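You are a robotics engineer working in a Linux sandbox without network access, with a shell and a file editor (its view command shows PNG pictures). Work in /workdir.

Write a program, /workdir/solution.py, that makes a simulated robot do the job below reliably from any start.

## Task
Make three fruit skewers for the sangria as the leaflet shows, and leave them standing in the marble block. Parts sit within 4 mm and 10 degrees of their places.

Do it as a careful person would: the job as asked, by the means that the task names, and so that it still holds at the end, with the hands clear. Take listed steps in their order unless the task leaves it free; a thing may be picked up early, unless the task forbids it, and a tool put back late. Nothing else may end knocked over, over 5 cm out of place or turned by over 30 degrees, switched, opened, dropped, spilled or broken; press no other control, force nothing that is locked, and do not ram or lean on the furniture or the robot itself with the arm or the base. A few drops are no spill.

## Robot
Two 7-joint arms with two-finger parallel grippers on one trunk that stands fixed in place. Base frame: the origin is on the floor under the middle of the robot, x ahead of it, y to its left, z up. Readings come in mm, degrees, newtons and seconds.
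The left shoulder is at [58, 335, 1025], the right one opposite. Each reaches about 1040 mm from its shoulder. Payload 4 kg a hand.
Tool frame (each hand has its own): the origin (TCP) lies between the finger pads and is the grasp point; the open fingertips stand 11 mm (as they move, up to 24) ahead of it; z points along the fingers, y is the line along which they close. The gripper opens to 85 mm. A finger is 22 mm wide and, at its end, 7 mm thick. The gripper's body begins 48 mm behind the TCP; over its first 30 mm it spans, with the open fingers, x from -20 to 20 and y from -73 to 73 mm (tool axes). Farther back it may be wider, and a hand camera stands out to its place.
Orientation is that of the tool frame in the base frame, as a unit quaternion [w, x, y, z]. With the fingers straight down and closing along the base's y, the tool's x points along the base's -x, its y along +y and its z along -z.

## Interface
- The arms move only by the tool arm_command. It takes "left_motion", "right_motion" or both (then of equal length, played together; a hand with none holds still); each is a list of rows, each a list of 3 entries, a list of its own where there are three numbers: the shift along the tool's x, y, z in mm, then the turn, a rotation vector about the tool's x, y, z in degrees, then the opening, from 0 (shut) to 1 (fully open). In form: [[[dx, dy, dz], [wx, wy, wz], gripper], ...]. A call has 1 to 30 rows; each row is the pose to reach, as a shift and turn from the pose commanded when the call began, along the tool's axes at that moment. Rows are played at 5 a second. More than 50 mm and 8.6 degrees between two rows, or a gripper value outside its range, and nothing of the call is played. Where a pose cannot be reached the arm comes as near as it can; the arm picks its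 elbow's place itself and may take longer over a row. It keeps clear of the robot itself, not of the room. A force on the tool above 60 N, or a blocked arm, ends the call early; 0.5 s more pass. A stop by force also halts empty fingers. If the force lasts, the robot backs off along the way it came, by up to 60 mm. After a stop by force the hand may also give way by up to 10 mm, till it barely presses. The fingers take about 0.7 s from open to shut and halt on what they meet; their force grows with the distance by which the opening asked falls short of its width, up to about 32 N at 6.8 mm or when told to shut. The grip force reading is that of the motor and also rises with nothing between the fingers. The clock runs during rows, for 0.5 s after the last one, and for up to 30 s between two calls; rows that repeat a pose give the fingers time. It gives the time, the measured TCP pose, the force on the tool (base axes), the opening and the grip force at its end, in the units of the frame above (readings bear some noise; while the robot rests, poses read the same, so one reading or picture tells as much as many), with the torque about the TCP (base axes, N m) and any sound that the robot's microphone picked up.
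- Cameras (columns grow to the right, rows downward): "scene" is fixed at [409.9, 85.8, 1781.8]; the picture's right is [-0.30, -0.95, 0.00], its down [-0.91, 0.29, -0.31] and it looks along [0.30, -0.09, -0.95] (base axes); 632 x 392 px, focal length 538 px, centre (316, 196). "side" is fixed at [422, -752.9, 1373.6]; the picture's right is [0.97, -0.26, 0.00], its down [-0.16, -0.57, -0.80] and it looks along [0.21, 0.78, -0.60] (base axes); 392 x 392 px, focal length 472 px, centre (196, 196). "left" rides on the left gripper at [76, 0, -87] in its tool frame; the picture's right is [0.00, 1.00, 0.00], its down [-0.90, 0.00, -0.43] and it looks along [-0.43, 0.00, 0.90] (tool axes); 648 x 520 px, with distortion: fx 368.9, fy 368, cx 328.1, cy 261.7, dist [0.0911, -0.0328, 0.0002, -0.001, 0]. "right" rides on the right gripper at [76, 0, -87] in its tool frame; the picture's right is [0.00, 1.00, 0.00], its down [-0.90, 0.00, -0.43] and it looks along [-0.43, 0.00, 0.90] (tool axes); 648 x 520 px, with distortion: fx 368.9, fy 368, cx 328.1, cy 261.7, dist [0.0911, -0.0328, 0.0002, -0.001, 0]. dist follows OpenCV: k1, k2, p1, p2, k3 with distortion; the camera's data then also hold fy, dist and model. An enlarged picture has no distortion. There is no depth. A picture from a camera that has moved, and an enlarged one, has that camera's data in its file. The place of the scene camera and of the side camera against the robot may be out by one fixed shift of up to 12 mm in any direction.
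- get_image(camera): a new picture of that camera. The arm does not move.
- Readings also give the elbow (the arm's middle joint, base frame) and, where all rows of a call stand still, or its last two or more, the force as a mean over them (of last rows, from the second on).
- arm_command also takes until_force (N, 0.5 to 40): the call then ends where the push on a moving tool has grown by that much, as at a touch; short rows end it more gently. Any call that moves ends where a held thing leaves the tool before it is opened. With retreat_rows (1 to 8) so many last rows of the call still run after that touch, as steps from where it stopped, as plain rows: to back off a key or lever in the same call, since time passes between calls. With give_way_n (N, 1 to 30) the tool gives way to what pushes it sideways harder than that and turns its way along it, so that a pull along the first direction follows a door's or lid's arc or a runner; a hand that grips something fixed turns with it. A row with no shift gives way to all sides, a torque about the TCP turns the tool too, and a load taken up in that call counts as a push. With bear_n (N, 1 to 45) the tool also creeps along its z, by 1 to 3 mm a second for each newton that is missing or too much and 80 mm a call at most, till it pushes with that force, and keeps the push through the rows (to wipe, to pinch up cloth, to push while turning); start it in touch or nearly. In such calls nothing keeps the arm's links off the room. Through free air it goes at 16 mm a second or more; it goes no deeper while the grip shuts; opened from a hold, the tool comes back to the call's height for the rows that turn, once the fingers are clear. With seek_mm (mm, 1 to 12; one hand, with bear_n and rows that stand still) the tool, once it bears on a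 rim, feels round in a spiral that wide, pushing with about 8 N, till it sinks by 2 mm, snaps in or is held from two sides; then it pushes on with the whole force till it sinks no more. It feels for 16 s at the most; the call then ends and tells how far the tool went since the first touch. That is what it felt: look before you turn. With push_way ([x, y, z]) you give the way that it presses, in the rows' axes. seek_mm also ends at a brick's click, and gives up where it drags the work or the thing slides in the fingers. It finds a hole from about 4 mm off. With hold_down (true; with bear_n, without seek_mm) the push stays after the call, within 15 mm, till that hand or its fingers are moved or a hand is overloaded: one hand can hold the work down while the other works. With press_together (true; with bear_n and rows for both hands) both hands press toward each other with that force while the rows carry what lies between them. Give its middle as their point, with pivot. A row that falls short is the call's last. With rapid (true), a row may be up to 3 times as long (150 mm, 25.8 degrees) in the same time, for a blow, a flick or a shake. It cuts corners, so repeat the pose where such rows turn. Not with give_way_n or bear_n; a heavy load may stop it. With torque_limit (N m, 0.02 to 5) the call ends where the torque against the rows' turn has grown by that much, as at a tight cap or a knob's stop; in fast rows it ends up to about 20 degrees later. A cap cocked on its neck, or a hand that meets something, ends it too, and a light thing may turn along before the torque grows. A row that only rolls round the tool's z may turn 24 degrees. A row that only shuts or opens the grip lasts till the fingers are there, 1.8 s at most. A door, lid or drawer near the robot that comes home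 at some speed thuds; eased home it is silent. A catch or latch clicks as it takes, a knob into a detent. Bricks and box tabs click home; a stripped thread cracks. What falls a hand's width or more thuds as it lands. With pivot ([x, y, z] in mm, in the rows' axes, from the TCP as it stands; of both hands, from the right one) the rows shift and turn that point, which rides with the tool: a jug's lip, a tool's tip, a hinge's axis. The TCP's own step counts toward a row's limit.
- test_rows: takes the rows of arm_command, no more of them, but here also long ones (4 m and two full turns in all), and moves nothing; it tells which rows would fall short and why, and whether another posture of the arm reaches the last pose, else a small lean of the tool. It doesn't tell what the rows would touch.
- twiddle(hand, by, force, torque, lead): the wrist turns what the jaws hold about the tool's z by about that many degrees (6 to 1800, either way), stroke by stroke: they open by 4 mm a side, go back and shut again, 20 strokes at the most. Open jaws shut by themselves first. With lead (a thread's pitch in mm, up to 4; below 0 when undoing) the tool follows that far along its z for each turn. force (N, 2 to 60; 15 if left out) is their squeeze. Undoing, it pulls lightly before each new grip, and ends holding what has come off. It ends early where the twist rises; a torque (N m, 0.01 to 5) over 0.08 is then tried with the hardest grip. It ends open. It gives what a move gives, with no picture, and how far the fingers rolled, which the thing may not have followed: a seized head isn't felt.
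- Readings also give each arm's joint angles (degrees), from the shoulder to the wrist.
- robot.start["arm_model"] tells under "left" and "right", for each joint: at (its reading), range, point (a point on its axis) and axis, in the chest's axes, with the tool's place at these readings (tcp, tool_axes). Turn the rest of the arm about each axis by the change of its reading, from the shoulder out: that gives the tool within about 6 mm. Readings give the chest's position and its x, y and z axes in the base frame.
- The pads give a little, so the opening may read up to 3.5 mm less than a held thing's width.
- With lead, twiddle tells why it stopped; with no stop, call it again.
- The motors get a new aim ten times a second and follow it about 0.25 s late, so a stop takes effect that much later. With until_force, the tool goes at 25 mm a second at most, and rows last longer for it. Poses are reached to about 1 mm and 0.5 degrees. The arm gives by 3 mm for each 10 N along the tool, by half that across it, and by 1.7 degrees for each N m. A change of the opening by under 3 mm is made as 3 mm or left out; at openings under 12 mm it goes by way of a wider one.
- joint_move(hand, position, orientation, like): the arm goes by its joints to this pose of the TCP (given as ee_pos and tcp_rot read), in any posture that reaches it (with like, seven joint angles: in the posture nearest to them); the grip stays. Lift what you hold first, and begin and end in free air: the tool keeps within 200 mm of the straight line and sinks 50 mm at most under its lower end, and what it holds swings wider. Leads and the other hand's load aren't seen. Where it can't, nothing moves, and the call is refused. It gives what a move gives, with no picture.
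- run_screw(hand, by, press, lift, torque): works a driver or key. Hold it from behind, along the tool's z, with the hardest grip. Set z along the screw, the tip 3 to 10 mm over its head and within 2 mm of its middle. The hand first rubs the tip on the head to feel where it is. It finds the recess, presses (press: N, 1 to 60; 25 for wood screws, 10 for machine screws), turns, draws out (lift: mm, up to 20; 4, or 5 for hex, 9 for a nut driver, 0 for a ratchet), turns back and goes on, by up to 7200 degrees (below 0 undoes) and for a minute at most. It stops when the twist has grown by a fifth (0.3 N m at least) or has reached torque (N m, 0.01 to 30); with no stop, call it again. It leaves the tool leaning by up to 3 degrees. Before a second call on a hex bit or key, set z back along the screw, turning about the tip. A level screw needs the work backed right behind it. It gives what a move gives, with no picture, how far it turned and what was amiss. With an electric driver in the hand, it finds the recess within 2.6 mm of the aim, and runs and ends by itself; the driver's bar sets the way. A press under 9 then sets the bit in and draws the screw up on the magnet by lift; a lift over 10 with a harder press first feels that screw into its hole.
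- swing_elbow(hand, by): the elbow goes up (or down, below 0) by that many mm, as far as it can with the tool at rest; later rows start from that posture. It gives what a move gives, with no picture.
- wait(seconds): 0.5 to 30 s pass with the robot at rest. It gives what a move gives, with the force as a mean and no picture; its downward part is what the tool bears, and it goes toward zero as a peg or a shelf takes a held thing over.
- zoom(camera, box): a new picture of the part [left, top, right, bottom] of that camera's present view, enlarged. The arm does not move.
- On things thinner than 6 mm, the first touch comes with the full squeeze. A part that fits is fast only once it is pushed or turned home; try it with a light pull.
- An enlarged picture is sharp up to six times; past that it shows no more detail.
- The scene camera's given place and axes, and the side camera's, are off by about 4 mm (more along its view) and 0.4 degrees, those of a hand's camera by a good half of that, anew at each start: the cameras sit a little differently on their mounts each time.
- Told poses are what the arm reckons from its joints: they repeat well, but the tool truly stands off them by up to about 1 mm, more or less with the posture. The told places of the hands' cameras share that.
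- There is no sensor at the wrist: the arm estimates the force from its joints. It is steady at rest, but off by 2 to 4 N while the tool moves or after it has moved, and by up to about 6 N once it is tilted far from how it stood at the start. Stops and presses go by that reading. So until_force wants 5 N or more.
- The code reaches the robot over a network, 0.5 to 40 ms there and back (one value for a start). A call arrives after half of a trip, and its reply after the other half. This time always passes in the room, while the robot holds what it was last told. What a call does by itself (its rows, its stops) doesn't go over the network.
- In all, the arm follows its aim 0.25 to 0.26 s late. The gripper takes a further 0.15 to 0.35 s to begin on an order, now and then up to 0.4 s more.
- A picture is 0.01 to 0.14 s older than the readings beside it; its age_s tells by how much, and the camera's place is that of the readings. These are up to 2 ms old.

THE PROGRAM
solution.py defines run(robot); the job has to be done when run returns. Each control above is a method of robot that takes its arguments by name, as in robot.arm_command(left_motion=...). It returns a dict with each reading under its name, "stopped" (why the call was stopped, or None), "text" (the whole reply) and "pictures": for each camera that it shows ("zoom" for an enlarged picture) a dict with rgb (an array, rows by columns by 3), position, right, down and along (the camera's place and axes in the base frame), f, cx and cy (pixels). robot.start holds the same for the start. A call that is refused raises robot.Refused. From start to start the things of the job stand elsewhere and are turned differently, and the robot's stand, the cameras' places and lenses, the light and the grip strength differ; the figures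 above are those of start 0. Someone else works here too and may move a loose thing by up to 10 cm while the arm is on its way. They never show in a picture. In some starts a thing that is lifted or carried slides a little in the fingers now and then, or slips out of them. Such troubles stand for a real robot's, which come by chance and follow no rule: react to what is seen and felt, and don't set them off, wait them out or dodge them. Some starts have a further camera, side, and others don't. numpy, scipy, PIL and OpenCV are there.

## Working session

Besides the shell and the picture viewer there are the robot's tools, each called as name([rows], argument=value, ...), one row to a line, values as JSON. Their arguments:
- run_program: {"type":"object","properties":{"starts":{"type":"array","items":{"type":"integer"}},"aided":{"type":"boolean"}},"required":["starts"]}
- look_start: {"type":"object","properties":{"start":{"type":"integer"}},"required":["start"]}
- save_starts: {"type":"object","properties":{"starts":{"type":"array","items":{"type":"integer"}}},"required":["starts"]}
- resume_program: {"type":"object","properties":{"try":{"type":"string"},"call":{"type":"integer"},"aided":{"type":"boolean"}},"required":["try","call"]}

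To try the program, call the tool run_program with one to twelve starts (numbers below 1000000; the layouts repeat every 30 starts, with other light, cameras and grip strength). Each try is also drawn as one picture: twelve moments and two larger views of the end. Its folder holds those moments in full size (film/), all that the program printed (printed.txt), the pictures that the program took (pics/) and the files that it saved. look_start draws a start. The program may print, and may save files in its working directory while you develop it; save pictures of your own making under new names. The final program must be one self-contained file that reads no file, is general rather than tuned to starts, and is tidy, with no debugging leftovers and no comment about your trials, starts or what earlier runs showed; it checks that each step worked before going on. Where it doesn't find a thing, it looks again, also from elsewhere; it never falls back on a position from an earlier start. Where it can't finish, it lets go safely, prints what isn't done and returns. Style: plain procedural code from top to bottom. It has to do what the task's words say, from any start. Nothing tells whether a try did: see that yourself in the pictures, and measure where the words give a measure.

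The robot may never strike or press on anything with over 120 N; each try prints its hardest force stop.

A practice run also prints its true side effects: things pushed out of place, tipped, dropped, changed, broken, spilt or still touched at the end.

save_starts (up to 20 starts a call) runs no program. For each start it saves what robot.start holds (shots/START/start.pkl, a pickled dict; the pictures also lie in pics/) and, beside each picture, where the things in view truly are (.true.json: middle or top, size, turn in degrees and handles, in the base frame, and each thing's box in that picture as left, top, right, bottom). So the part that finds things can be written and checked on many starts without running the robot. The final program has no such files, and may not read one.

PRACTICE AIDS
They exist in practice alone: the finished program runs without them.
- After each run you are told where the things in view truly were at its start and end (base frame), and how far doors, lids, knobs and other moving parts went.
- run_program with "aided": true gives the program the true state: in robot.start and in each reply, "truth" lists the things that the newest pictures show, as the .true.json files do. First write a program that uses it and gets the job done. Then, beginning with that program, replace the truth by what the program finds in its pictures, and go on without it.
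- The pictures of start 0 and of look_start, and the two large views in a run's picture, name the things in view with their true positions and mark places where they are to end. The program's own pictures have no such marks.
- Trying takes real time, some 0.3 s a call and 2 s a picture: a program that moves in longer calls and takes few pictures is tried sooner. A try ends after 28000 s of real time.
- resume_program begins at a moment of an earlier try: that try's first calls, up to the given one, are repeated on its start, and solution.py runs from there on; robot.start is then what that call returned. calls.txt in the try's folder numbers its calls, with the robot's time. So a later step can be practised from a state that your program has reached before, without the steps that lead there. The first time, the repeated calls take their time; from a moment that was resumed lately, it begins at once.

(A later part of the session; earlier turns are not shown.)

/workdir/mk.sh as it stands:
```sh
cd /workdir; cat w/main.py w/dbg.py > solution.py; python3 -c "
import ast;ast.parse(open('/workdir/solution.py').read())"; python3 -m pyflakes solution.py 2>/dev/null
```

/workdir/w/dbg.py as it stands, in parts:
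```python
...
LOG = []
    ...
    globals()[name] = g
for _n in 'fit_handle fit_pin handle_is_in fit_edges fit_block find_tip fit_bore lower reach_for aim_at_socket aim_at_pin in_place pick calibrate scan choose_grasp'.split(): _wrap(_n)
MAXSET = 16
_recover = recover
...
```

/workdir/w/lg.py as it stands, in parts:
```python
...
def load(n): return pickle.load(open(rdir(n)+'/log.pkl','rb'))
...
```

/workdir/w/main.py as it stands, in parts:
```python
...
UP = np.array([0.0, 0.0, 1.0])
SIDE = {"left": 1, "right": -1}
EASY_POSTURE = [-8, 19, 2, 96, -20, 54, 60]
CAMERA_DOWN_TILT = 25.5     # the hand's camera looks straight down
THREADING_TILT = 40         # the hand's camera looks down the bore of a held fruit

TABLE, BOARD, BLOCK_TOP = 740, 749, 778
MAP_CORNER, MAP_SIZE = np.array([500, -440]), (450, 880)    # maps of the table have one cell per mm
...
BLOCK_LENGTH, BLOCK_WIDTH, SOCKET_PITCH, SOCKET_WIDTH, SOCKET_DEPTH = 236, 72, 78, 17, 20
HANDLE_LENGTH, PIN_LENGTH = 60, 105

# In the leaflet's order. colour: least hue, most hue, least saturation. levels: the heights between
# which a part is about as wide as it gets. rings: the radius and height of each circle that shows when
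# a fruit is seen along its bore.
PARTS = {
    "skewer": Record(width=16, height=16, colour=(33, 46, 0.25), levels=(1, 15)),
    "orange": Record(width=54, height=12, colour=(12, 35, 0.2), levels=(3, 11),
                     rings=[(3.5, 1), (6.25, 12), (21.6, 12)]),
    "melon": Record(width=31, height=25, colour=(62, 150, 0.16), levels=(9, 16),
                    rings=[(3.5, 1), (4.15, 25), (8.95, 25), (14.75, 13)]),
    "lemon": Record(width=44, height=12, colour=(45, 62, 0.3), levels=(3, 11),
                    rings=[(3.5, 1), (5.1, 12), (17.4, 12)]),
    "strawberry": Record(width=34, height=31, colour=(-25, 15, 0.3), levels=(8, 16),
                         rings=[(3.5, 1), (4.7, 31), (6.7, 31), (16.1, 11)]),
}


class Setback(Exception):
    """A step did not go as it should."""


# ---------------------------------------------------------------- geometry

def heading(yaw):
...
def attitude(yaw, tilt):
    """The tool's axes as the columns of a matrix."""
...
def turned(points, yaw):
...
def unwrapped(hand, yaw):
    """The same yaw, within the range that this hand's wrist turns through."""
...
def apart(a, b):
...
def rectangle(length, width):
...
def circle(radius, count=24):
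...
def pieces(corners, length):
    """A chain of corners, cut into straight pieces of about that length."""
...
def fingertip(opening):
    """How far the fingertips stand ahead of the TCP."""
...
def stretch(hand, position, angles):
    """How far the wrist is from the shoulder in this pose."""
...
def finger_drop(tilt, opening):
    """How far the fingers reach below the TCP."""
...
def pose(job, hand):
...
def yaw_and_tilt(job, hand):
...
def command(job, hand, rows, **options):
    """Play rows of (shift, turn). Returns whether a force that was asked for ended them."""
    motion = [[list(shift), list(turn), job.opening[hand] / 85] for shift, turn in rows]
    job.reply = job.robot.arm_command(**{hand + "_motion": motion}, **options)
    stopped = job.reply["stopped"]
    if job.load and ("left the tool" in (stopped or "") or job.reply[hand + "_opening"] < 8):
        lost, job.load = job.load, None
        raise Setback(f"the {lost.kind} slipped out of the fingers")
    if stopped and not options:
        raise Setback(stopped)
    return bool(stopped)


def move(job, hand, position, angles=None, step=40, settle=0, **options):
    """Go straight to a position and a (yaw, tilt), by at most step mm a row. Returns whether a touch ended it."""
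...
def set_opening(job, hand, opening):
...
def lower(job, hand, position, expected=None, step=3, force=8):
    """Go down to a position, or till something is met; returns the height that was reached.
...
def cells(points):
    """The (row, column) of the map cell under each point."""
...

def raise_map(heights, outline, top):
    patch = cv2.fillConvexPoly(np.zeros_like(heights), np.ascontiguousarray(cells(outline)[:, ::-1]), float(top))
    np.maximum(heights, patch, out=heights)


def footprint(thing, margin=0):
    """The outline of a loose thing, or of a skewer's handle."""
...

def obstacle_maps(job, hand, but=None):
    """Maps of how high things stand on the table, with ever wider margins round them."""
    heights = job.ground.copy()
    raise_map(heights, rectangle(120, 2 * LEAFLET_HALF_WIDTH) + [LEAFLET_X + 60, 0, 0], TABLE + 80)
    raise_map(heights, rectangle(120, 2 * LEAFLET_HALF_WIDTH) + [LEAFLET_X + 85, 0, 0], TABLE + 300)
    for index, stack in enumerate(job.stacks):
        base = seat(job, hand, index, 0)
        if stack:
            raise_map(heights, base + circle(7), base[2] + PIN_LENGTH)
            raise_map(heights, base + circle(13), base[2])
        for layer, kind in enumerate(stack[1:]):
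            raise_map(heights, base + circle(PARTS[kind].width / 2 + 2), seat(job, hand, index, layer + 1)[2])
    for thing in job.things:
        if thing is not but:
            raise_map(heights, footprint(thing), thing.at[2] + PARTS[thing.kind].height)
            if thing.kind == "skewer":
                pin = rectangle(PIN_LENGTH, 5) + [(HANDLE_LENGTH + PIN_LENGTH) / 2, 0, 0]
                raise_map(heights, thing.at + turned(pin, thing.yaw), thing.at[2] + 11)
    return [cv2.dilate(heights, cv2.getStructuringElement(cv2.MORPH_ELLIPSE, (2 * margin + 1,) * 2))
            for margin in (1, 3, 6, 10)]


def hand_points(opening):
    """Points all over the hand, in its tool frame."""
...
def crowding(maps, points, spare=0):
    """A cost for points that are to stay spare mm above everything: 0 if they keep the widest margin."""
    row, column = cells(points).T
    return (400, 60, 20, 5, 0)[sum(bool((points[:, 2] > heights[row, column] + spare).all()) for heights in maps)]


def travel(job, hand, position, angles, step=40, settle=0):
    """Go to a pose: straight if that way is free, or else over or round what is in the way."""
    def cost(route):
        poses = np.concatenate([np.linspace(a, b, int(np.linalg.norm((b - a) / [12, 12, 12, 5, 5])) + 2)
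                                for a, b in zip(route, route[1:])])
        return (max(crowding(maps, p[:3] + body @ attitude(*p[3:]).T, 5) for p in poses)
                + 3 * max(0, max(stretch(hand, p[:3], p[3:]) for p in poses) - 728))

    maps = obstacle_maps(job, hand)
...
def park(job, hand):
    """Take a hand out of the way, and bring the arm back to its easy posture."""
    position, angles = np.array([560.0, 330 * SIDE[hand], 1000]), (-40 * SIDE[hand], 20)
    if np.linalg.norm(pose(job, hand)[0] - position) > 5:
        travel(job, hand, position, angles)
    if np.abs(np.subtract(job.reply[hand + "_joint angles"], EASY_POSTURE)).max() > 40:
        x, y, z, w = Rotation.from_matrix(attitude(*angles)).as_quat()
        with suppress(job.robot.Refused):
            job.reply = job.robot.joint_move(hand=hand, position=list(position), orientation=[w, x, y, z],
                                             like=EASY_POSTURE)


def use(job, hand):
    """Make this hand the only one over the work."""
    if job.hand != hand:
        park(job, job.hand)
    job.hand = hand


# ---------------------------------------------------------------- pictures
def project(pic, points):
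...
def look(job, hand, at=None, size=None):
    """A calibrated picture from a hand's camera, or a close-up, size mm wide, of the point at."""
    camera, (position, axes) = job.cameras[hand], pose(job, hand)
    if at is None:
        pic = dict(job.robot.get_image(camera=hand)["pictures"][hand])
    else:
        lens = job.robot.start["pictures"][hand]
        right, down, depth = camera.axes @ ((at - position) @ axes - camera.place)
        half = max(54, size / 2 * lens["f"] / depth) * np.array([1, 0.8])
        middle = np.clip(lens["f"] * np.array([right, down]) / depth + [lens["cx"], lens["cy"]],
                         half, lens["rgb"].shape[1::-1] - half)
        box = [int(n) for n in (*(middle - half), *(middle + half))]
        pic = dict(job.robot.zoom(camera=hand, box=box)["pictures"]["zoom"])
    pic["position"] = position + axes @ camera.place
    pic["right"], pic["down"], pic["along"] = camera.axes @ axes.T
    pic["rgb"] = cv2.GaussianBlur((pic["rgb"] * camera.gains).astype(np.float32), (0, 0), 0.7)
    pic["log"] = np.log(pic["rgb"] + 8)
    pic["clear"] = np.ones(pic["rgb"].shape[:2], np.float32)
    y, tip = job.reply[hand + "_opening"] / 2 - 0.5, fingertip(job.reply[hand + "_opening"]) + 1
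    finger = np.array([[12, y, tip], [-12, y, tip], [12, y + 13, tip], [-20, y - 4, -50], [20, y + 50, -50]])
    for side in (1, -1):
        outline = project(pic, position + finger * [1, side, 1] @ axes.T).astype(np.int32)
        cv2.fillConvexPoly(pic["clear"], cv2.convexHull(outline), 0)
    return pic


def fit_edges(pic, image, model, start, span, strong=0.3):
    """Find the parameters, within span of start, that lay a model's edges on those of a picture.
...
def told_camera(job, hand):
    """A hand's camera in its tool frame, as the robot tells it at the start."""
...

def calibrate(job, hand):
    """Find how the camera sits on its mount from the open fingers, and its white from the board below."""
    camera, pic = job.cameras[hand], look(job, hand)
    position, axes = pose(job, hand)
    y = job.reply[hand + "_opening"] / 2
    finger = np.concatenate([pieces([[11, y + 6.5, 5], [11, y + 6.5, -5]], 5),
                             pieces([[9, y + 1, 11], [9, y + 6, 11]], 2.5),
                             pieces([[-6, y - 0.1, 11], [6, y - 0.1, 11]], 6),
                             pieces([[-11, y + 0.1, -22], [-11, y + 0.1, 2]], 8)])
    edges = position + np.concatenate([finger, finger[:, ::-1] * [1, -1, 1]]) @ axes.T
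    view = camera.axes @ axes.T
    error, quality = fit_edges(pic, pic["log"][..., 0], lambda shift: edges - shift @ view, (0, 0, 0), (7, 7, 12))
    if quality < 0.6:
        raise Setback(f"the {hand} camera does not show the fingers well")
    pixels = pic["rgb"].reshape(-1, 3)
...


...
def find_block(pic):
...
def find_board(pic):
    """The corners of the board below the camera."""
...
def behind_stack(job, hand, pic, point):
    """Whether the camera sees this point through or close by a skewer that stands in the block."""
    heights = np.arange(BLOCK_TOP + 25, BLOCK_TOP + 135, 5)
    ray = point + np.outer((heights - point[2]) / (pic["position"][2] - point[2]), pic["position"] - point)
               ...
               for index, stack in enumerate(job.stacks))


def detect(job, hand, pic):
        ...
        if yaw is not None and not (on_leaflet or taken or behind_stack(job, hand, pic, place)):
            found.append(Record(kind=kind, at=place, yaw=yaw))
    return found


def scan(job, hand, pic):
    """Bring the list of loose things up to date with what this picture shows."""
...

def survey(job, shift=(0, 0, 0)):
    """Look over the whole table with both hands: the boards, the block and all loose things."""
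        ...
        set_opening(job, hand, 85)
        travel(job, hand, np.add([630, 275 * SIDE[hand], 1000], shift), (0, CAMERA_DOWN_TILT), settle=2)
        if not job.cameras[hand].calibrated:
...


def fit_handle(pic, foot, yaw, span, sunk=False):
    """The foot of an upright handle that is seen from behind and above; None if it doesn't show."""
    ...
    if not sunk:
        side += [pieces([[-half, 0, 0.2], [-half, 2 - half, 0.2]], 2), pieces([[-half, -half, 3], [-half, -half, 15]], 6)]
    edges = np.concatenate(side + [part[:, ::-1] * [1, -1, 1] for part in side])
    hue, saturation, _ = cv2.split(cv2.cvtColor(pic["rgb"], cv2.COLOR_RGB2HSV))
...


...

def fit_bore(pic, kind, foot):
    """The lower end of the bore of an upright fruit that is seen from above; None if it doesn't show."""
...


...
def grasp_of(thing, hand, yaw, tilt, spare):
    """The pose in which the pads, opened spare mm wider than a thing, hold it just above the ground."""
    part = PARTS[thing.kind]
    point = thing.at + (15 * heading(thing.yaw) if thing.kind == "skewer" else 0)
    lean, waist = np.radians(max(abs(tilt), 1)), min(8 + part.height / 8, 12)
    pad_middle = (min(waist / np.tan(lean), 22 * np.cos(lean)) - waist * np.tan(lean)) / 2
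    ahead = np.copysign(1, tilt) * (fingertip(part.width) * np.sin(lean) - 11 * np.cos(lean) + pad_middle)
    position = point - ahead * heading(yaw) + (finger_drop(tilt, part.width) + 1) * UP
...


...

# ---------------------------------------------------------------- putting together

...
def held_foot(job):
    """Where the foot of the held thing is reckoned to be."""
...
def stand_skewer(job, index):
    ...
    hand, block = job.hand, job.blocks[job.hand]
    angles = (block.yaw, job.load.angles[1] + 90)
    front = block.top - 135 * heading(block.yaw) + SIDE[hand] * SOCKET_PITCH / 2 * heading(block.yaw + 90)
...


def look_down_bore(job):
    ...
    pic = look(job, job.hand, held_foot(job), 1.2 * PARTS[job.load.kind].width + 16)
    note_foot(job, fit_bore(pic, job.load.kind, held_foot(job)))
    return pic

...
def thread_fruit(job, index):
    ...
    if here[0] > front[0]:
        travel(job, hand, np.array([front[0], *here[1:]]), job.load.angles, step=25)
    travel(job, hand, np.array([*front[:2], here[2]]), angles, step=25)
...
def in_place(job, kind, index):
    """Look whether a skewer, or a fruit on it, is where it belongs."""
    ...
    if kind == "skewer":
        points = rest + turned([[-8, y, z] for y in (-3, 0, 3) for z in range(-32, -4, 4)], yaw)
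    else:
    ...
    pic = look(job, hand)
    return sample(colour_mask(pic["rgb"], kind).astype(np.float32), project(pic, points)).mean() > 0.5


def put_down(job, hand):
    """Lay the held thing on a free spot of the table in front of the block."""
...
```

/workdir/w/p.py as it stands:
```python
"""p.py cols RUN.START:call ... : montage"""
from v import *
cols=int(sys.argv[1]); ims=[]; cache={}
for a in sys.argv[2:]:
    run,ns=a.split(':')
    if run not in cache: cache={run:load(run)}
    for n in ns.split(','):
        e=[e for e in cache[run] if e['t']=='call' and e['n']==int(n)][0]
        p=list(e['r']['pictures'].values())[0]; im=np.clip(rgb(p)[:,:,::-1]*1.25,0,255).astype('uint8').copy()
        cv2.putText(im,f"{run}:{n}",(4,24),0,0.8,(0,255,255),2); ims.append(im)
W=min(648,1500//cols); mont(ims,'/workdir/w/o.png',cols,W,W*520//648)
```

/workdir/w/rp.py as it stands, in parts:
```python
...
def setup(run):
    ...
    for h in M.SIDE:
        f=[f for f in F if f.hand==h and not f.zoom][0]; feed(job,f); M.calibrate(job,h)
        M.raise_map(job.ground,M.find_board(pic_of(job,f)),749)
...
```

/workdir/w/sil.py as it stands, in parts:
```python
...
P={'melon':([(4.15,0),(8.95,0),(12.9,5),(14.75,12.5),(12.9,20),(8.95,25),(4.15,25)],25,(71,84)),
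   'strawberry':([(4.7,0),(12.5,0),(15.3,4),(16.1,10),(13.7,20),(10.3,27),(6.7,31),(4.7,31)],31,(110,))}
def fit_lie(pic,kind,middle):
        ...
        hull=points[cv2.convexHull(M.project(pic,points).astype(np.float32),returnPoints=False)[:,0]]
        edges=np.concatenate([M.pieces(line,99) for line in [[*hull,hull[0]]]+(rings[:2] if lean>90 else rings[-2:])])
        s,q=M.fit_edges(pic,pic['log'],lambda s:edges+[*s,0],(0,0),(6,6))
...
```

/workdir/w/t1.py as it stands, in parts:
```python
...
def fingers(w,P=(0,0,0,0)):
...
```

View /workdir/w/o.png

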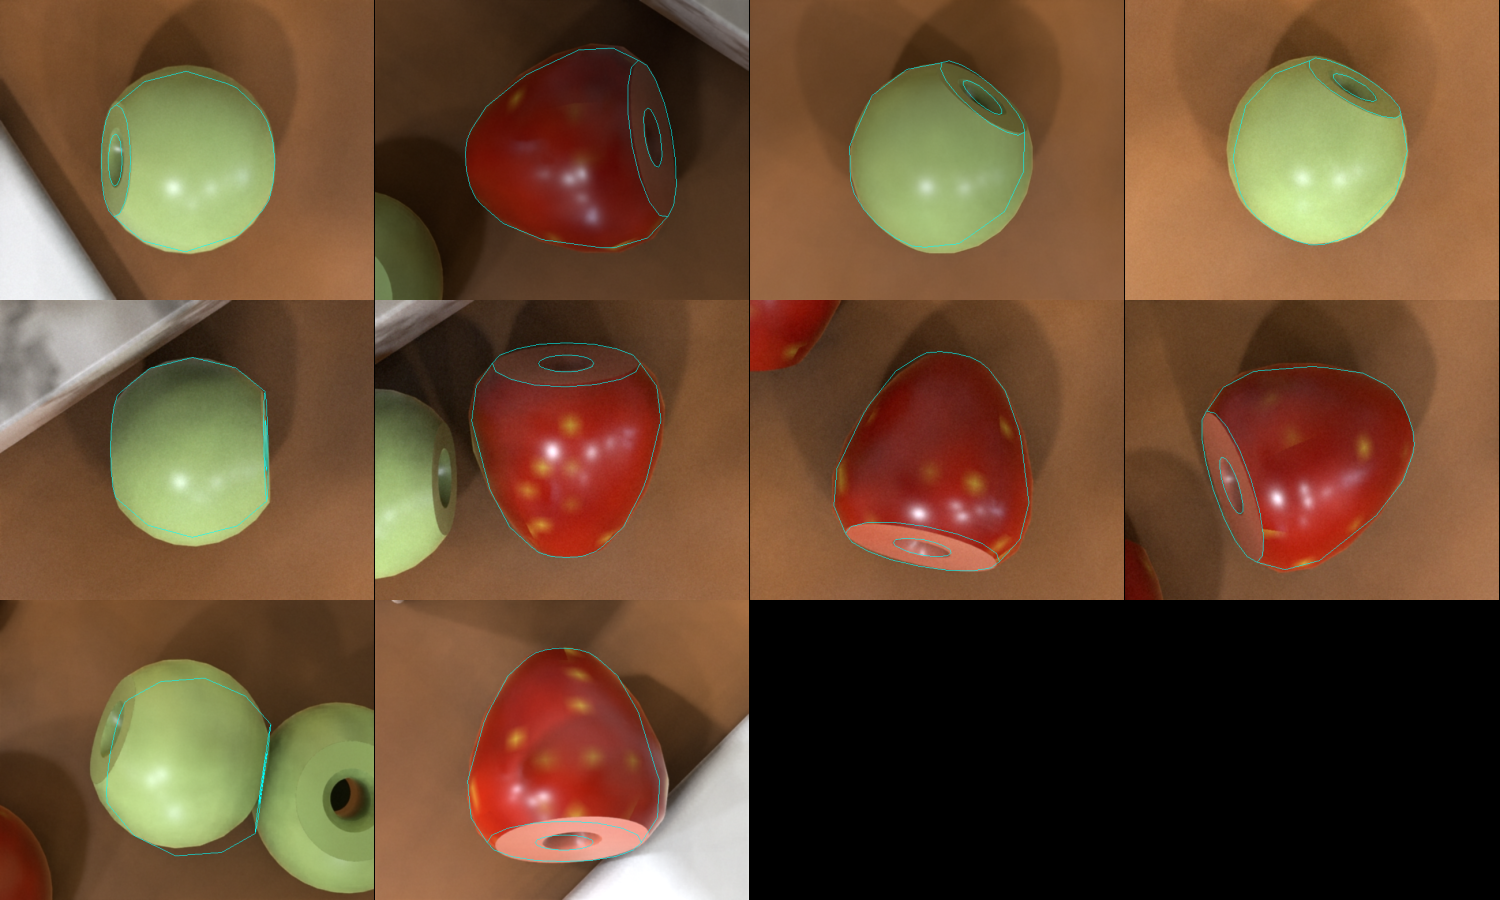

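```bash
cd /workdir/w; sed -i "s/P={'melon':.*/P={'melon':([(4.4,0),(9,0),(12.9,4),(14.9,8.5),(15.4,12.5),(14.9,16.5),(12.9,21),(9,25),(4.4,25)],25,(71,84)),/; s/(12.5,0),(15.3,4),(16.1,10),(13.7,20),(10.3,27)/(12.5,0),(15.6,4),(16.6,9),(15.9,15),(13.6,22),(10.5,27.5)/" sil.py
sed -i "s/+(rings\[:2\] if lean>90 else rings\[-2:\])/+(rings[:2] if lean>105 else rings[-2:] if lean<75 else [])/" sil.py; timeout 400 python3 sil.py
```

```text
0 melon 71 best 0.81 (71, 50, array([-3.1,  3.5])) other 0.70 (84, 270) 3.0s
5 strawberry 108 best 0.81 (110, 140, array([-2.1,  3.2])) other 0.51 (110, 30) 2.1s
6 melon 71 best 0.73 (84, 270, array([-3.5,  2.8])) other 0.68 (84, 330) 3.0s
10 melon 71 best 0.76 (71, 290, array([-2.7,  1.9])) other 0.66 (84, 340) 2.9s
11 melon 84 best 0.98 (84, 230, array([-2.8,  2.1])) other 0.59 (84, 90) 3.1s
12 strawberry 108 best 0.74 (110, 140, array([-3.1,  2.4])) other 0.54 (110, 30) 2.1s
14 strawberry 108 best 0.71 (110, 310, array([-2.9,  2.9])) other 0.56 (110, 180) 2.1s
16 strawberry 108 best 0.73 (110, 250, array([-2.9,  2.5])) other 0.57 (110, 10) 2.1s
22 melon 109 best 0.78 (84, 130, array([-3.5,  4.4])) other 0.69 (84, 80) 3.0s
24 strawberry 112 best 0.71 (110, 40, array([-2.,  3.])) other 0.61 (110, 90) 2.2s
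```

```bash
cd /workdir/w; timeout 100 python3 v.py 14.14 336 346 | grep -v fit_edges | cut -c1-250; timeout 400 python3 - <<'E'
from v import *
import glob,collections
Q=collections.defaultdict(list)
for d in sorted(glob.glob('/workdir/runs/01[34]_start*')):
    L=pickle.load(open(d+'/log.pkl','rb')); q=None
    for e in L:
        if e['t']=='fn' and e['name']=='fit_edges': q=e['out'][1]
        if e['t']=='fn' and e['name']=='fit_bore': Q[e['args'][0]].append(round(float(q),2))
for k,v in Q.items(): print(k,len(v),sorted(v)[:22])
E
```

```text
336 608s pick/reach_for/move r 3 [704.1  40.3 857.2] [-85.6 -21.9] op 29.6 F [-0.7  1.3 -0.4] 
    336 choose_grasp < reach_for (skewer) -> {thing:{kind:skewer, at:[698.  62. 740.], yaw:274.50}, hand:right, angles:[-85.5 -22. ], position:[699.7  40.2 767.2], opening:30}  
337 609s pick/reach_for/travel/move r 2 [703.8  39.1 900.4] [-85.6 -21.9] op 29.6 F [-0.2  1.4 -1.4] 
338 609s pick/reach_for/travel/move r 1 [700.6  40.6 900.3] [-85.2 -22.2] op 29.6 F [ 0.5  1.6 -0.9] 
339 611s pick/reach_for/travel/move r 4 [699.3  41.3 821.9] [-85.7 -22.2] op 29.6 F [-0.6  0.2  0.1] 
340 pick/reach_for/look get_image right
    340 scan < reach_for (right) -> None  
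    340 choose_grasp < reach_for (skewer) -> {thing:{kind:skewer, at:[767. 114. 740.], yaw:228.50}, hand:left, angles:[-131.5  -22. ], position:[752.5  97.6 767.2], opening:30}  
    340 choose_grasp < reach_for (skewer) -> {thing:{kind:skewer, at:[767. 114. 740.], yaw:228.50}, hand:left, angles:[-131.5  -22. ], position:[752.5  97.6 767.2], opening:30}  
341 613s pick/reach_for/use/park/travel/move r 2 [699.2  41.2 900.3] [-85.7 -22. ] op 29.6 F [ 0.6  1.5 -1.5] 
342 617s pick/reach_for/use/park/travel/move r 18 [ 561.7 -330.3 1000.8] [40.4 19.9] op 29.6 F [0.4 1.  0.5] 
343 621s pick/reach_for/travel/move l 14 [752.5  98.3 959.8] [-131.5  -22.2] op 30.4 F [-0.4  2.4  0.4] 
344 622s pick/reach_for/travel/move l 6 [765.9  90.6 884. ] [-130.8  -20.7] op 30.4 F [-2.5  2.9 -2.3] stopped in row 6 (left hand): the force on the t
345 623s recover/recover/move l 1 [767.   91.5 889.6] [-130.7  -21.5] op 30.4 F [-2.   0.4  0.1] 
346 624s in_place/travel/move l 2 [764.6  92.2 934.8] [-130.9  -21.9] op 30.4 F [-0.7  1.6  0.8] 
orange 122 [0.7, 0.73, 0.73, 0.73, 0.74, 0.74, 0.74, 0.74, 0.74, 0.74, 0.75, 0.75, 0.75, 0.75, 0.75, 0.75, 0.75, 0.75, 0.76, 0.76, 0.76, 0.76]
melon 124 [0.29, 0.3, 0.3, 0.3, 0.3, 0.3, 0.31, 0.31, 0.6, 0.61, 0.61, 0.62, 0.62, 0.62, 0.62, 0.63, 0.63, 0.64, 0.65, 0.65, 0.65, 0.65]
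lemon 117 [0.62, 0.66, 0.66, 0.66, 0.67, 0.67, 0.67, 0.67, 0.67, 0.67, 0.67, 0.67, 0.68, 0.68, 0.68, 0.68, 0.68, 0.68, 0.68, 0.69, 0.69, 0.69]
strawberry 118 [0.71, 0.71, 0.71, 0.72, 0.72, 0.72, 0.72, 0.73, 0.73, 0.73, 0.73, 0.73, 0.74, 0.74, 0.74, 0.75, 0.75, 0.75, 0.75, 0.75, 0.75, 0.75]
```

```bash
cd /workdir/w; timeout 100 python3 v.py 14.14 320 336 | grep get_image; timeout 100 python3 p.py 2 14.14:340 14.14:$(timeout 100 python3 v.py 14.14 320 336 | grep get_image | tail -1 | cut -d' ' -f1)
```

```text
320 survey/look get_image left
324 survey/look get_image right
326 survey/look get_image right
330 pick/reach_for/look get_image right
```

View /workdir/w/o.png

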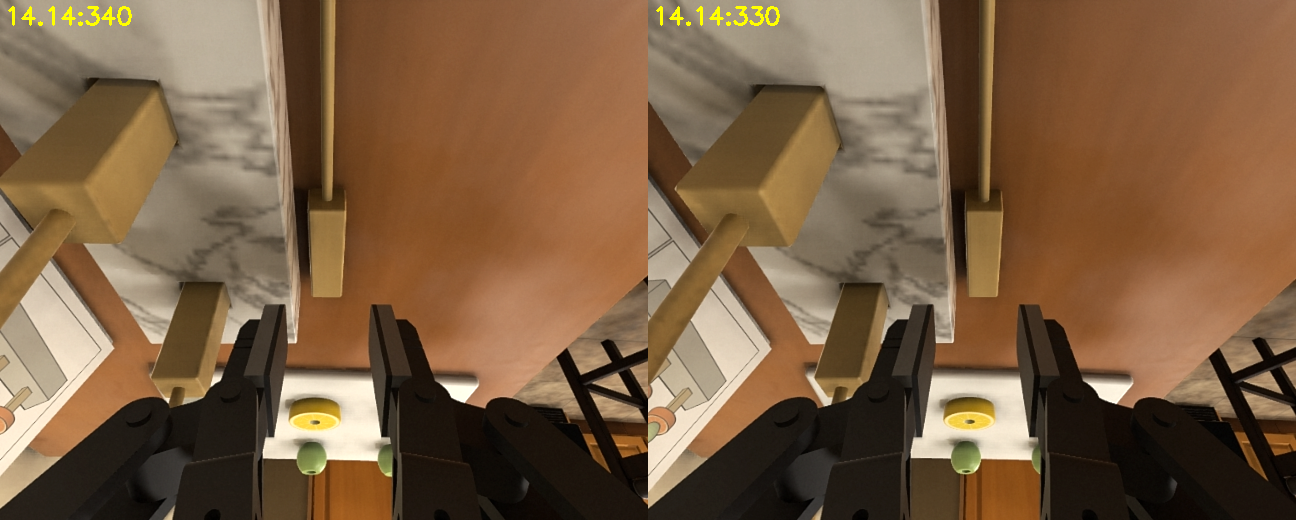

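```bash
cd /workdir/w; cat > edit1.py <<'E'
s=open('main_v2.py').read()
def rep(a,b,n=1):
    global s
    assert s.count(a)==n,(s.count(a),a); s=s.replace(a,b)
def between(a,b,new):
    global s
    i=s.index(a); j=s.index(b,i); s=s[:i]+new+s[j:]

rep('EASY_POSTURE = [-8, 19, 2, 96, -20, 54, 60]','EASY_POSTURE = [0, 13, 0, 106, 0, 35, 0]')
rep('''THREADING_TILT = 40         # the hand's camera looks down the bore of a held fruit
''','''THREADING_TILT = 40         # the hand's camera looks down the bore of a held fruit
TABLE_TILTS = (-40, 62)     # between these, the fingers are the hand's lowest part
''')
between("# In the leaflet's order.","class Setback",'''# In the leaflet's order. colour: least hue, most hue, least saturation. levels: the heights between
# which a part is about as wide as it gets. rings: the radius and height of each circle that shows when
# a fruit is seen along its bore. leans: how far from upright a fruit can come to rest on its side.
# profile: its radius and height from one mouth of the bore round to the other.
PARTS = {
    "skewer": Record(width=16, height=16, colour=(33, 46, 0.25), levels=(1, 15)),
    "orange": Record(width=54, height=12, colour=(12, 35, 0.2), levels=(3, 11),
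                     rings=[(3.5, 1), (6.25, 12), (21.6, 12)], leans=()),
    "melon": Record(width=31, height=25, colour=(62, 150, 0.16), levels=(9, 16),
                    rings=[(3.5, 1), (4.15, 25), (8.95, 25), (14.75, 13)], leans=(71, 84),
                    profile=[(4.4, 0), (9, 0), (12.9, 4), (14.9, 8.5), (15.4, 12.5), (14.9, 16.5), (12.9, 21),
                             (9, 25), (4.4, 25)]),
    "lemon": Record(width=44, height=12, colour=(45, 62, 0.3), levels=(3, 11),
                    rings=[(3.5, 1), (5.1, 12), (17.4, 12)], leans=()),
    "strawberry": Record(width=34, height=31, colour=(-25, 15, 0.3), levels=(8, 16),
                         rings=[(3.5, 1), (4.7, 31), (6.7, 31), (16.1, 11)], leans=(110,),
                         profile=[(4.7, 0), (12.5, 0), (15.6, 4), (16.6, 9), (15.9, 15), (13.6, 22), (10.5, 27.5),
                                  (6.7, 31), (4.7, 31)]),
}


''')
rep('''job.reply[hand + "_opening"] < 8):
        lost, job.load = job.load, None
        raise Setback(f"the {lost.kind} slipped out of the fingers")''','''job.reply[hand + "_opening"] < job.load.least):
        job.slipped, job.load = job.load, None
        raise Setback(f"the {job.slipped.kind} slipped out of the fingers")''')
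rep('''def raise_map(''','''def raise_map(''')
rep('''def obstacle_maps(''','''def pin_points(skewer):
    """Points on the ground below the pin of a lying skewer."""
    return skewer.at + np.outer(HANDLE_LENGTH / 2 + np.arange(0, PIN_LENGTH + 1, 5), heading(skewer.yaw))


def obstacle_maps(''')
rep('''            raise_map(heights, footprint(thing), thing.at[2] + PARTS[thing.kind].height)
            if thing.kind == "skewer":
                pin = rectangle(PIN_LENGTH, 5) + [(HANDLE_LENGTH + PIN_LENGTH) / 2, 0, 0]
                raise_map(heights, thing.at + turned(pin, thing.yaw), thing.at[2] + 11)
''','''            part = PARTS[thing.kind]
            raise_map(heights, footprint(thing), thing.at[2] + (part.width if thing.lean else part.height))
            if thing.kind == "skewer":
                raise_map(heights, pin_points(thing), thing.at[2] + 11)
''')
rep('''        return (max(crowding(maps, p[:3] + body @ attitude(*p[3:]).T, 5) for p in poses)
                + 3 * max(0, max(stretch(hand, p[:3], p[3:]) for p in poses) - 728))
''','''        costs = [crowding(maps, p[:3] + body @ attitude(*p[3:]).T, 5) for p in poses]
        reach = max(stretch(hand, p[:3], p[3:]) for p in poses)
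        return max(costs) + 100 * costs.count(BLOCKED) + 3 * max(0, reach - 728)
''')
rep('return (400, 60, 20, 5, 0)[','return (BLOCKED, 60, 20, 5, 0)[')
rep('''HANDLE_LENGTH, PIN_LENGTH = 60, 105
''','''HANDLE_LENGTH, PIN_LENGTH = 60, 105
BLOCKED = 400               # the cost of a pose in which the hand would touch something
''')
rep('(-40 * SIDE[hand], 20)','(0, CAMERA_DOWN_TILT)')
rep('''        park(job, job.hand)
    job.hand = hand
''','''        park(job, job.hand)
        job.hand = hand
        park(job, hand)
''')
rep('np.arange(BLOCK_TOP + 25, BLOCK_TOP + 135, 5)','np.arange(BLOCK_TOP + 5, BLOCK_TOP + 135, 5)')
rep('Record(kind=kind, at=place, yaw=yaw)','Record(kind=kind, at=place, yaw=yaw, lean=0)')
between("def survey(","def fit_handle",'''def view_from(job, hand, position):
    """A picture of the table, taken straight down."""
    travel(job, hand, np.array(position, float), (0, CAMERA_DOWN_TILT), settle=2)
    return look(job, hand)


def survey(job, shift):
    """Look over the whole table with both hands: the boards, the block and all loose things."""
    sides, middles, fronts, ground = [], [], [], np.full(MAP_SIZE, TABLE, np.float32)
    for hand, side in SIDE.items():
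        use(job, hand)
        set_opening(job, hand, 85)
        pic = view_from(job, hand, (630 + shift, 275 * side, 1000))
        if not job.cameras[hand].calibrated:
            calibrate(job, hand, pic)
            pic = look(job, hand)
        sides.append((hand, pic))
        raise_map(ground, find_board(pic), BOARD)
        fronts.append((hand, view_from(job, hand, (560 + shift, 170 * side, 1000))))
        middles.append((hand, view_from(job, hand, (640 + shift, 0, 960))))
        block = find_block(middles[-1][1])
        if not block:
            raise Setback("the block is not seen")
        job.blocks[hand] = block
        raise_map(ground, block.top + turned(rectangle(BLOCK_WIDTH, BLOCK_LENGTH), block.yaw), BLOCK_TOP)
    job.ground, job.things = ground, []
    for hand, pic in fronts + middles + sides:
        scan(job, hand, pic)


''')
rep('''def calibrate(job, hand):''','''def calibrate(job, hand, pic):''')
rep('''    camera, pic = job.cameras[hand], look(job, hand)
    position, axes = pose(job, hand)
''','''    camera, (position, axes) = job.cameras[hand], pose(job, hand)
''')
between("def fit_bore(","# ---------------------------------------------------------------- putting together",'''def fit_bore(pic, kind, foot, span):
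    """The lower end of the bore of an upright fruit that is seen from above; None if it doesn't show."""
    edges = np.concatenate([pieces(circle(radius) + height * UP, 99) for radius, height in PARTS[kind].rings])
    found, quality = fit_edges(pic, pic["log"], lambda place: place + edges, foot, span)
    return found if quality > 0.48 else None


def fit_tipped(pic, kind, at):
    """The place of a fruit that lies on its side, the lean of its bore, and the heading of its top."""
    part, fits = PARTS[kind], []
    for lean, yaw in product(part.leans, range(0, 360, 10)):
        turn = Rotation.from_euler("yz", [lean, yaw], degrees=True)
        rings = [at + 15 * UP + turn.apply(circle(radius, 16) + (height - part.height / 2) * UP)
                 for radius, height in part.profile]
        points = np.concatenate(rings)
        hull = points[cv2.convexHull(project(pic, points).astype(np.float32), returnPoints=False)[:, 0]]
        face = rings[:2] if lean > 105 else rings[-2:] if lean < 75 else []
        edges = np.concatenate([pieces(line, 99) for line in [[*hull, hull[0]], *face]])
        shift, quality = fit_edges(pic, pic["log"], lambda shift: edges + [*shift, 0], (0, 0), (6, 6))
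        fits.append((quality, at + [*shift, 0], lean, yaw))
    return max(fits, key=lambda fit: fit[0])[1:]


def examine(job, hand, sought):
    """Look afresh at the things below the hand, and closely at how the sought fruit lies."""
    scan(job, hand, look(job, hand))
    for thing in job.things:
        if thing.kind == sought.kind != "skewer" and apart(thing.at, sought.at) < 12:
            part = PARTS[thing.kind]
            pic = look(job, hand, thing.at + part.height / 2 * UP, 1.2 * part.width + 26)
            foot = fit_bore(pic, thing.kind, thing.at, (8, 8, 6))
            if foot is not None:
                thing.at[:2] = foot[:2]
            elif part.leans:
                thing.at, thing.lean, thing.yaw = fit_tipped(pic, thing.kind, thing.at)


# ---------------------------------------------------------------- picking up and laying down

def way(cost, yaw, tilt, width, ahead=0, end=None):
    """A way to take a thing: across that width, so far ahead of its middle.

    A thing that cannot be used as it is taken is first laid down again, with the hand at the tilt end.
    """
    return Record(cost=cost, angles=np.array([yaw, tilt], float), width=width, ahead=ahead, end=end)


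def ways_for_skewer(job, skewer):
    """By the sides of its handle or, with no room there, by the handle's ends. Those nearest the block go first."""
    width, on_block = PARTS["skewer"].width, job.ground[tuple(cells(pin_points(skewer)).T)].max() == BLOCK_TOP
    cost = -skewer.at[0] / 5 - 200 * on_block
    ways = [way(cost + abs(tilt + 22), skewer.yaw, tilt, width, 15) for tilt in (-28, -22, -16, -10) if not on_block]
    ways += [way(cost + 100 + abs(tilt - 40) / 4, skewer.yaw + turn, tilt, width, end=tilt)
             for turn in (0, 180) for tilt in (-20, 0, 20, 40, 55)]
    return ways + [way(cost + 150, skewer.yaw + turn, 40, HANDLE_LENGTH, -12, end=40) for turn in (-90, 90)]


def ways_for_fruit(fruit, side):
    """From any side. One that has tipped over goes first, taken so that the hand can turn it upright."""
    ways, width = [], PARTS[fruit.kind].width
    for yaw in range(-180, 180, 10):
        cost = abs(yaw + 50 * side) / 5 - fruit.at[1] / 20
        if not fruit.lean:
            ways.append(way(cost, yaw, THREADING_TILT, width))
            ways += [way(cost + 150, yaw, tilt, width, end=tilt) for tilt in (0, 20, 60)]
            continue
        ahead, _, up = Rotation.from_euler("yz", [fruit.lean, fruit.yaw - yaw], degrees=True).apply(UP)
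        for tilt in (-40, -28, -10, 20, 40, 50, 62):
            needed = tilt + np.degrees(np.arctan2(ahead, up))
            end = np.clip(needed, *TABLE_TILTS)
            left = np.degrees(np.arccos(min(1, np.hypot(ahead, up) * np.cos(np.radians(needed - end)))))
            ways.append(way(cost + 5 * min(left, 30) + abs(tilt - 40) / 10 - 300, yaw, tilt, width, end=end))
    return ways


def grasp_of(thing, hand, taken, spare):
    """The pose in which the pads, opened spare mm wider than a thing, hold it that way just above the ground."""
    yaw, tilt = taken.angles
    lean, waist = np.radians(max(abs(tilt), 1)), min(8 + PARTS[thing.kind].height / 8, 12)
    pad_middle = (min(waist / np.tan(lean), 22 * np.cos(lean)) - waist * np.tan(lean)) / 2
    ahead = np.copysign(1, tilt) * (fingertip(taken.width) * np.sin(lean) - 11 * np.cos(lean) + pad_middle)
    position = thing.at + (taken.ahead - ahead) * heading(yaw) + (finger_drop(tilt, taken.width) + 1) * UP
    return Record(thing=thing, hand=hand, angles=np.array([unwrapped(hand, yaw), tilt]), position=position,
                  width=taken.width, opening=taken.width + spare, end=taken.end)


def strain(hand, position, angles):
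    """How awkward it is for the arm to come down to a pose."""
    reach = stretch(hand, position + 40 * UP, angles)
    crossing = -SIDE[hand] * (position - 310 * attitude(*angles)[:, 2])[1]
    twist = abs(unwrapped(hand, angles[0]) * SIDE[hand] + 15)
    return 0.5 * max(0, reach - 710) ** 2 + 2 * max(0, 380 - reach) + 0.3 * max(0, crossing) + 4 * max(0, twist - 145)


def alike(grasp, other, degrees, distance):
    return (grasp.hand == other.hand and np.linalg.norm(grasp.angles - other.angles) < degrees
            and apart(grasp.thing.at, other.thing.at) < distance)


def choose_grasp(job, kind, last=None):
    """The easiest grasp, with room for the hand, on any loose thing of this kind; the last one while it will do."""
    options = []
    for thing in [thing for thing in job.things if thing.kind == kind]:
        maps = obstacle_maps(job, job.hand, but=thing)
        for (hand, side), spare in product(SIDE.items(), (14, 6)):
            for taken in ways_for_skewer(job, thing) if kind == "skewer" else ways_for_fruit(thing, side):
                grasp = grasp_of(thing, hand, taken, spare)
                cost = taken.cost + strain(hand, grasp.position, grasp.angles) + 2 * (14 - spare)
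                cost += 80 * sum(alike(grasp, failed, 25, 15) for failed in job.failed)
                options.append((cost - 20 * bool(last and alike(grasp, last, 5, 15)), grasp, maps))
    least, best = 3 * BLOCKED, None
    for cost, grasp, maps in sorted(options, key=lambda option: option[0]):
        if cost < least:
            body = grasp.position + hand_points(grasp.opening) @ attitude(*grasp.angles).T
            cost += min(crowding(maps, body, -1), 200 + crowding(maps, body + (BOARD - TABLE) * UP, -1))
            if cost < least and crowding(maps, body + 40 * UP) < BLOCKED:
                least, best = cost, grasp
    if not best:
        raise Setback(f"no loose {kind} is seen within reach")
    return best


def reach_for(job, kind):
    """Bring the open fingers round a thing of this kind, following it if it has been moved."""
    grasp = None
    for _ in range(8):
        planned = choose_grasp(job, kind, grasp)
        hand = planned.hand
        use(job, hand)
        job.opening[hand] = planned.opening
        job.failed.append(planned)
        travel(job, hand, planned.position + 55 * UP, planned.angles, settle=2)
        job.failed.pop()
        if not planned.thing.lean:
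            examine(job, hand, planned.thing)
        grasp = choose_grasp(job, kind, planned)
        if not alike(grasp, planned, 5, 7):
            continue
        job.opening[hand] = grasp.opening
        job.failed.append(grasp)
        move(job, hand, grasp.position + 42 * UP, grasp.angles, settle=1)
        lower(job, hand, grasp.position + 8 * UP, step=5)
        height = lower(job, hand, grasp.position - 14 * UP, grasp.position[2] + 4, step=2)
        rise = height - finger_drop(grasp.angles[1], grasp.opening) - grasp.thing.at[2]
        if rise < BOARD - TABLE + 2:
            job.failed.pop()
            grasp.ground = grasp.thing.at[2] + rise
            move(job, hand, grasp.position + rise * UP, settle=1)
            if grasp.end is not None:
                return grasp
            examine(job, hand, grasp.thing)
            for thing in job.things:
                if thing.kind == kind and not thing.lean and apart(thing.at, grasp.thing.at) < 4:
                    grasp.thing = thing
                    return grasp
        move(job, hand, pose(job, hand)[0] + 55 * UP, step=20)
    raise Setback(f"the fingers did not get round a {kind}")


def close_on(job, grasp):
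    """Shut the fingers on the thing between them and lift it a little."""
    hand, thing, part = grasp.hand, grasp.thing, PARTS[grasp.thing.kind]
    set_opening(job, hand, 0)
    if not grasp.width - 10 < job.reply[hand + "_opening"] < grasp.width + 2:
        job.failed.append(grasp)
        set_opening(job, hand, grasp.opening)
        raise Setback(f"the fingers did not close on the {thing.kind}")
    position, axes = pose(job, hand)
    foot = np.append(thing.at[:2], grasp.ground)
    if thing.kind == "skewer":
        foot += part.width / 2 * UP - HANDLE_LENGTH / 2 * heading(thing.yaw)
        points = foot - 8 * UP + np.outer(np.arange(0, HANDLE_LENGTH + PIN_LENGTH, 5), heading(thing.yaw))
    else:
        points = np.concatenate([foot + circle(part.width / 2) + height * UP for height in (0, part.height)])
    job.things = [other for other in job.things if other is not thing]
    job.load = Record(kind=thing.kind, grasp=grasp, foot=(foot - position) @ axes * [1, 0, 1],
                      points=(points - position) @ axes, least=8)
    move(job, hand, position + 42 * UP, step=15)


def put_down(job):
    """Lay the held thing on a free spot in front of the block, turned crosswise, where it is easy to take again."""
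    hand, grasp = job.hand, job.load.grasp
    turn = grasp.thing.yaw - grasp.angles[0] if job.load.kind == "skewer" or grasp.thing.lean else 0
    maps, options = obstacle_maps(job, hand), []
    for bearing in range(-180, 180, 30):
        angles = (bearing - turn, grasp.angles[1] if grasp.end is None else grasp.end)
        body = np.concatenate([hand_points(grasp.width + 14), job.load.points]) @ attitude(*angles).T
        for x, y in product(range(570, 700, 30), range(-100, 101, 50)):
            spot = np.array([x, y, TABLE - body[:, 2].min()])
            cost = abs(abs(bearing) - 90) / 2 + apart(spot, (630, 0)) / 10 + strain(hand, spot, angles)
            options.append((cost + crowding(maps, spot + body, -2), spot, angles))
    _, spot, angles = min(options, key=lambda option: option[0])
    travel(job, hand, spot + 45 * UP, angles, step=25)
    lower(job, hand, spot - 14 * UP, spot[2] + 6)
    move(job, hand, pose(job, hand)[0] + UP)
    job.load = None
    set_opening(job, hand, grasp.width + 14)
    move(job, hand, pose(job, hand)[0] + 55 * UP, step=20)
    scan(job, hand, view_from(job, hand, (spot[0] - 40, spot[1], 960)))


def pick(job, kind):
    """Take a loose thing of this kind, ready for use; one that lies badly is first laid down afresh."""
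    for _ in range(5):
        park(job, job.hand)
        grasp = reach_for(job, kind)
        close_on(job, grasp)
        if grasp.end is None:
            return
        put_down(job)
    raise Setback(f"the {kind} does not come to lie as it should")


''')
rep('job.load.angles[1] + 90','job.load.grasp.angles[1] + 90')
rep('job.load.angles, step=25','job.load.grasp.angles, step=25')
rep('fit_bore(pic, job.load.kind, held_foot(job))','fit_bore(pic, job.load.kind, held_foot(job), (7, 4, 10))')
rep('for y in (-3, 0, 3) for z','for y in (-5, -2.5, 0, 2.5, 5) for z')
rep('project(pic, points)).mean() > 0.5','project(pic, points)).mean() > 0.7')
i=s.index('def put_down(job, hand):')
s=s[:i]+'''def check_fingers(job):
    """After a slip, find out whether the fingers have caught the thing again; else open them.

    A skewer that slips while it is upright drops onto its handle, with its pin still between the fingers.
    """
    hand, load, job.slipped = job.hand, job.slipped, None
    position, (yaw, tilt) = pose(job, hand)[0], job.angles[hand]
    move(job, hand, position, settle=2)
    if load.kind == "skewer":
        load.least = 0.6
        load.points = np.concatenate([load.points, load.points[:21] - load.points[21] + load.points[0]])
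        if tilt > 45 and job.reply[hand + "_opening"] < load.least:
            set_opening(job, hand, 30)
            move(job, hand, position - 28 * heading(yaw), step=10, settle=1)
            set_opening(job, hand, 0)
    if job.reply[hand + "_opening"] > load.least:
        job.load = load
    else:
        set_opening(job, hand, 30)


def recover(job):
    """After a setback: rise clear, and lay down what is still held."""
    hand = job.hand
    job.angles[hand] = yaw_and_tilt(job, hand)
    if job.slipped:
        check_fingers(job)
    position, axes = pose(job, hand)
    rise = (960 if job.angles[hand][1] > 30 else 860) - position[2]
    if rise > 0:
        command(job, hand, [(share * rise * UP @ axes, np.zeros(3)) for share in np.linspace(0.1, 1, 10)])
    if job.load:
        put_down(job)


def add_part(job, kind, index):
    """Put one part in its place, with a fresh look and another try after each setback."""
    job.failed, picked = [], False
    for attempt in range(12):
        try:
            if not job.surveyed:
                recover(job)
                if picked and in_place(job, kind, index):
                    return True
                survey(job, (0, -25, 25)[attempt % 3])
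                job.surveyed, picked = True, False
            pick(job, kind)
            picked = True
            (stand_skewer if kind == "skewer" else thread_fruit)(job, index)
            if in_place(job, kind, index):
                return True
            raise Setback("it is not seen in its place")
        except (Setback, job.robot.Refused) as setback:
            print(f"Setback with the {kind} for socket {index + 1}: {setback}.")
            job.surveyed = False
    return False


def run(robot):
    job = Record(robot=robot, reply=robot.start, hand="right", opening={hand: 85 for hand in SIDE}, load=None,
                 slipped=None, surveyed=False, things=[], failed=[], stacks=[[], [], []],
                 ground=np.full(MAP_SIZE, BLOCK_TOP, np.float32))
    job.cameras = {hand: told_camera(job, hand) for hand in SIDE}
    job.angles = {hand: yaw_and_tilt(job, hand) for hand in SIDE}
    job.blocks = {hand: Record(top=np.zeros(3), yaw=0) for hand in SIDE}
    for step, kind in enumerate(PARTS):
        for index, stack in enumerate(job.stacks):
            if len(stack) == step and add_part(job, kind, index):
                stack.append(kind)
    for _ in range(3):
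        with suppress(Setback, robot.Refused):
            recover(job)
            park(job, job.hand)
            break
    for index, stack in enumerate(job.stacks):
        missing = list(PARTS)[len(stack):]
        print(f"Skewer {index + 1}: " + ("not done, it lacks " + ", ".join(missing) if missing else "done"))
'''
open('main.py','w').write(s)
E
diff main.py main_v2.py && python3 edit1.py && python3 -m pyflakes main.py; wc -l main.py; awk 'length>120' main.py
```

```text
1046 main.py
    """The picture as a map of the table, for things at these heights; black where it is hidden or seen too slantwise."""
    mouths = [pieces(rectangle(SOCKET_WIDTH, SOCKET_WIDTH)[::-1] + [0, k * SOCKET_PITCH, -0.5], 8.5) for k in (1, 0, -1)]
        side += [pieces([[-half, 0, 0.2], [-half, 2 - half, 0.2]], 2), pieces([[-half, -half, 3], [-half, -half, 15]], 6)]
python3.13: No module named pyflakes
```

```bash
cd /workdir/w; python3 - <<'E'
s=open('main.py').read()
def rep(a,b,n=1):
    global s
    assert s.count(a)==n,(s.count(a),a); s=s.replace(a,b)
rep('''def pin_points(skewer):
    """Points on the ground below the pin of a lying skewer."""
    return skewer.at + np.outer(HANDLE_LENGTH / 2 + np.arange(0, PIN_LENGTH + 1, 5), heading(skewer.yaw))
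''','''def pin_outline(skewer):
    """Points all round the pin of a lying skewer."""
    corners = rectangle(PIN_LENGTH, 5) + [(HANDLE_LENGTH + PIN_LENGTH) / 2, 0, 0]
    return skewer.at + turned(pieces(corners, 10)[:, 0], skewer.yaw)
''')
rep('pin_points(','pin_outline(',2)
rep('''"""The picture as a map of the table, for things at these heights; black where it is hidden or seen too slantwise."""''','''"""The picture as a map of the table, for things at these heights; black where it is hidden or too slantwise."""''')
rep('''    mouths = [pieces(rectangle(SOCKET_WIDTH, SOCKET_WIDTH)[::-1] + [0, k * SOCKET_PITCH, -0.5], 8.5) for k in (1, 0, -1)]
    edges = np.concatenate([outline] + mouths)
''','''    mouth = pieces(rectangle(SOCKET_WIDTH, SOCKET_WIDTH)[::-1], 8.5)
    edges = np.concatenate([outline] + [mouth + [0, k * SOCKET_PITCH, -0.5] for k in (1, 0, -1)])
''')
rep('''        side += [pieces([[-half, 0, 0.2], [-half, 2 - half, 0.2]], 2), pieces([[-half, -half, 3], [-half, -half, 15]], 6)]
''','''        side.append(pieces([[-half, 0, 0.2], [-half, 2 - half, 0.2]], 2))
        side.append(pieces([[-half, -half, 3], [-half, -half, 15]], 6))
''')
open('main.py','w').write(s)
d=open('dbg.py').read()
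d=d.replace("in_place pick calibrate scan choose_grasp'","in_place pick calibrate scan choose_grasp fit_tipped close_on put_down check_fingers'")
d=d.replace("MAXSET = 16","MAXSET = 30")
open('dbg.py','w').write(d)
r=open('rp.py').read()
r=r.replace("M.calibrate(job,h)","M.calibrate(job,h,M.look(job,h))")
open('rp.py','w').write(r)
E
cat > x3.py <<'E'

# ---- injected slips
import random
P = dict(skewer=0.6, orange=0.2, melon=0.5, lemon=0.2, strawberry=0.5); BUDGET = dict(skewer=3, orange=1, melon=2, lemon=1, strawberry=2); SEED = 0
_command = command
def command(job, hand, rows, **options):
    load = job.load
    if not hasattr(job, "rng"): job.rng = random.Random(SEED + int(abs(job.robot.start["left_ee_pos"][0]) * 10) + int(job.robot.start["pictures"]["left"]["rgb"].sum())); job.budget = dict(BUDGET)
    if load and not hasattr(load, "due"):
        go = job.budget[load.kind] > 0 and job.rng.random() < P[load.kind]
        load.due = job.reply["time"] + job.rng.uniform(0, 10 if load.kind == "skewer" else 14) if go else 1e9
    if load and "bear_n" not in options and job.opening[hand] == 0:
        k = max(0, int((load.due - job.reply["time"]) / 0.2))
        if k < len(rows):
            rows = (list(rows) + [rows[-1]] * 2)[:min(k + 3, 30)]; k = min(k, len(rows) - 3)
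            motion = [[list(a), list(b), (load.grasp.width + 10) / 85 if i == k else 0] for i, (a, b) in enumerate(rows)]
            motion[-1][:2] = motion[-2][:2]
            job.reply = job.robot.arm_command(**{hand + "_motion": motion}, **options)
            load.due = 1e9; job.budget[load.kind] -= 1
            st = []; fr = sys._getframe(1)
            while fr and fr.f_code.co_name != "add_part" and fr.f_back: st.append(fr.f_code.co_name); fr = fr.f_back
            print(f"[{job.robot.n}] inject {load.kind} {'/'.join(x for x in st[::-1] if x not in ('g', 'move'))[:40]} {pose(job, hand)[0].round()} {yaw_and_tilt(job, hand).round()} op {job.reply[hand + '_opening']}")
            job.slipped, job.load = load, None
            raise Setback("injected")
    return _command(job, hand, rows, **options)
_print = print
def print(*a, **k):
    if not str(a[0]).endswith("injected."): _print(*(((f"[{LOG and max(e.get('n', 0) for e in LOG[-30:])}]",) if str(a[0]).startswith("Setb") else ()) + a), **k)
E
cd /workdir; sh mk.sh 2>/dev/null; cat w/x3.py >> solution.py
```

```text
(no output)
```

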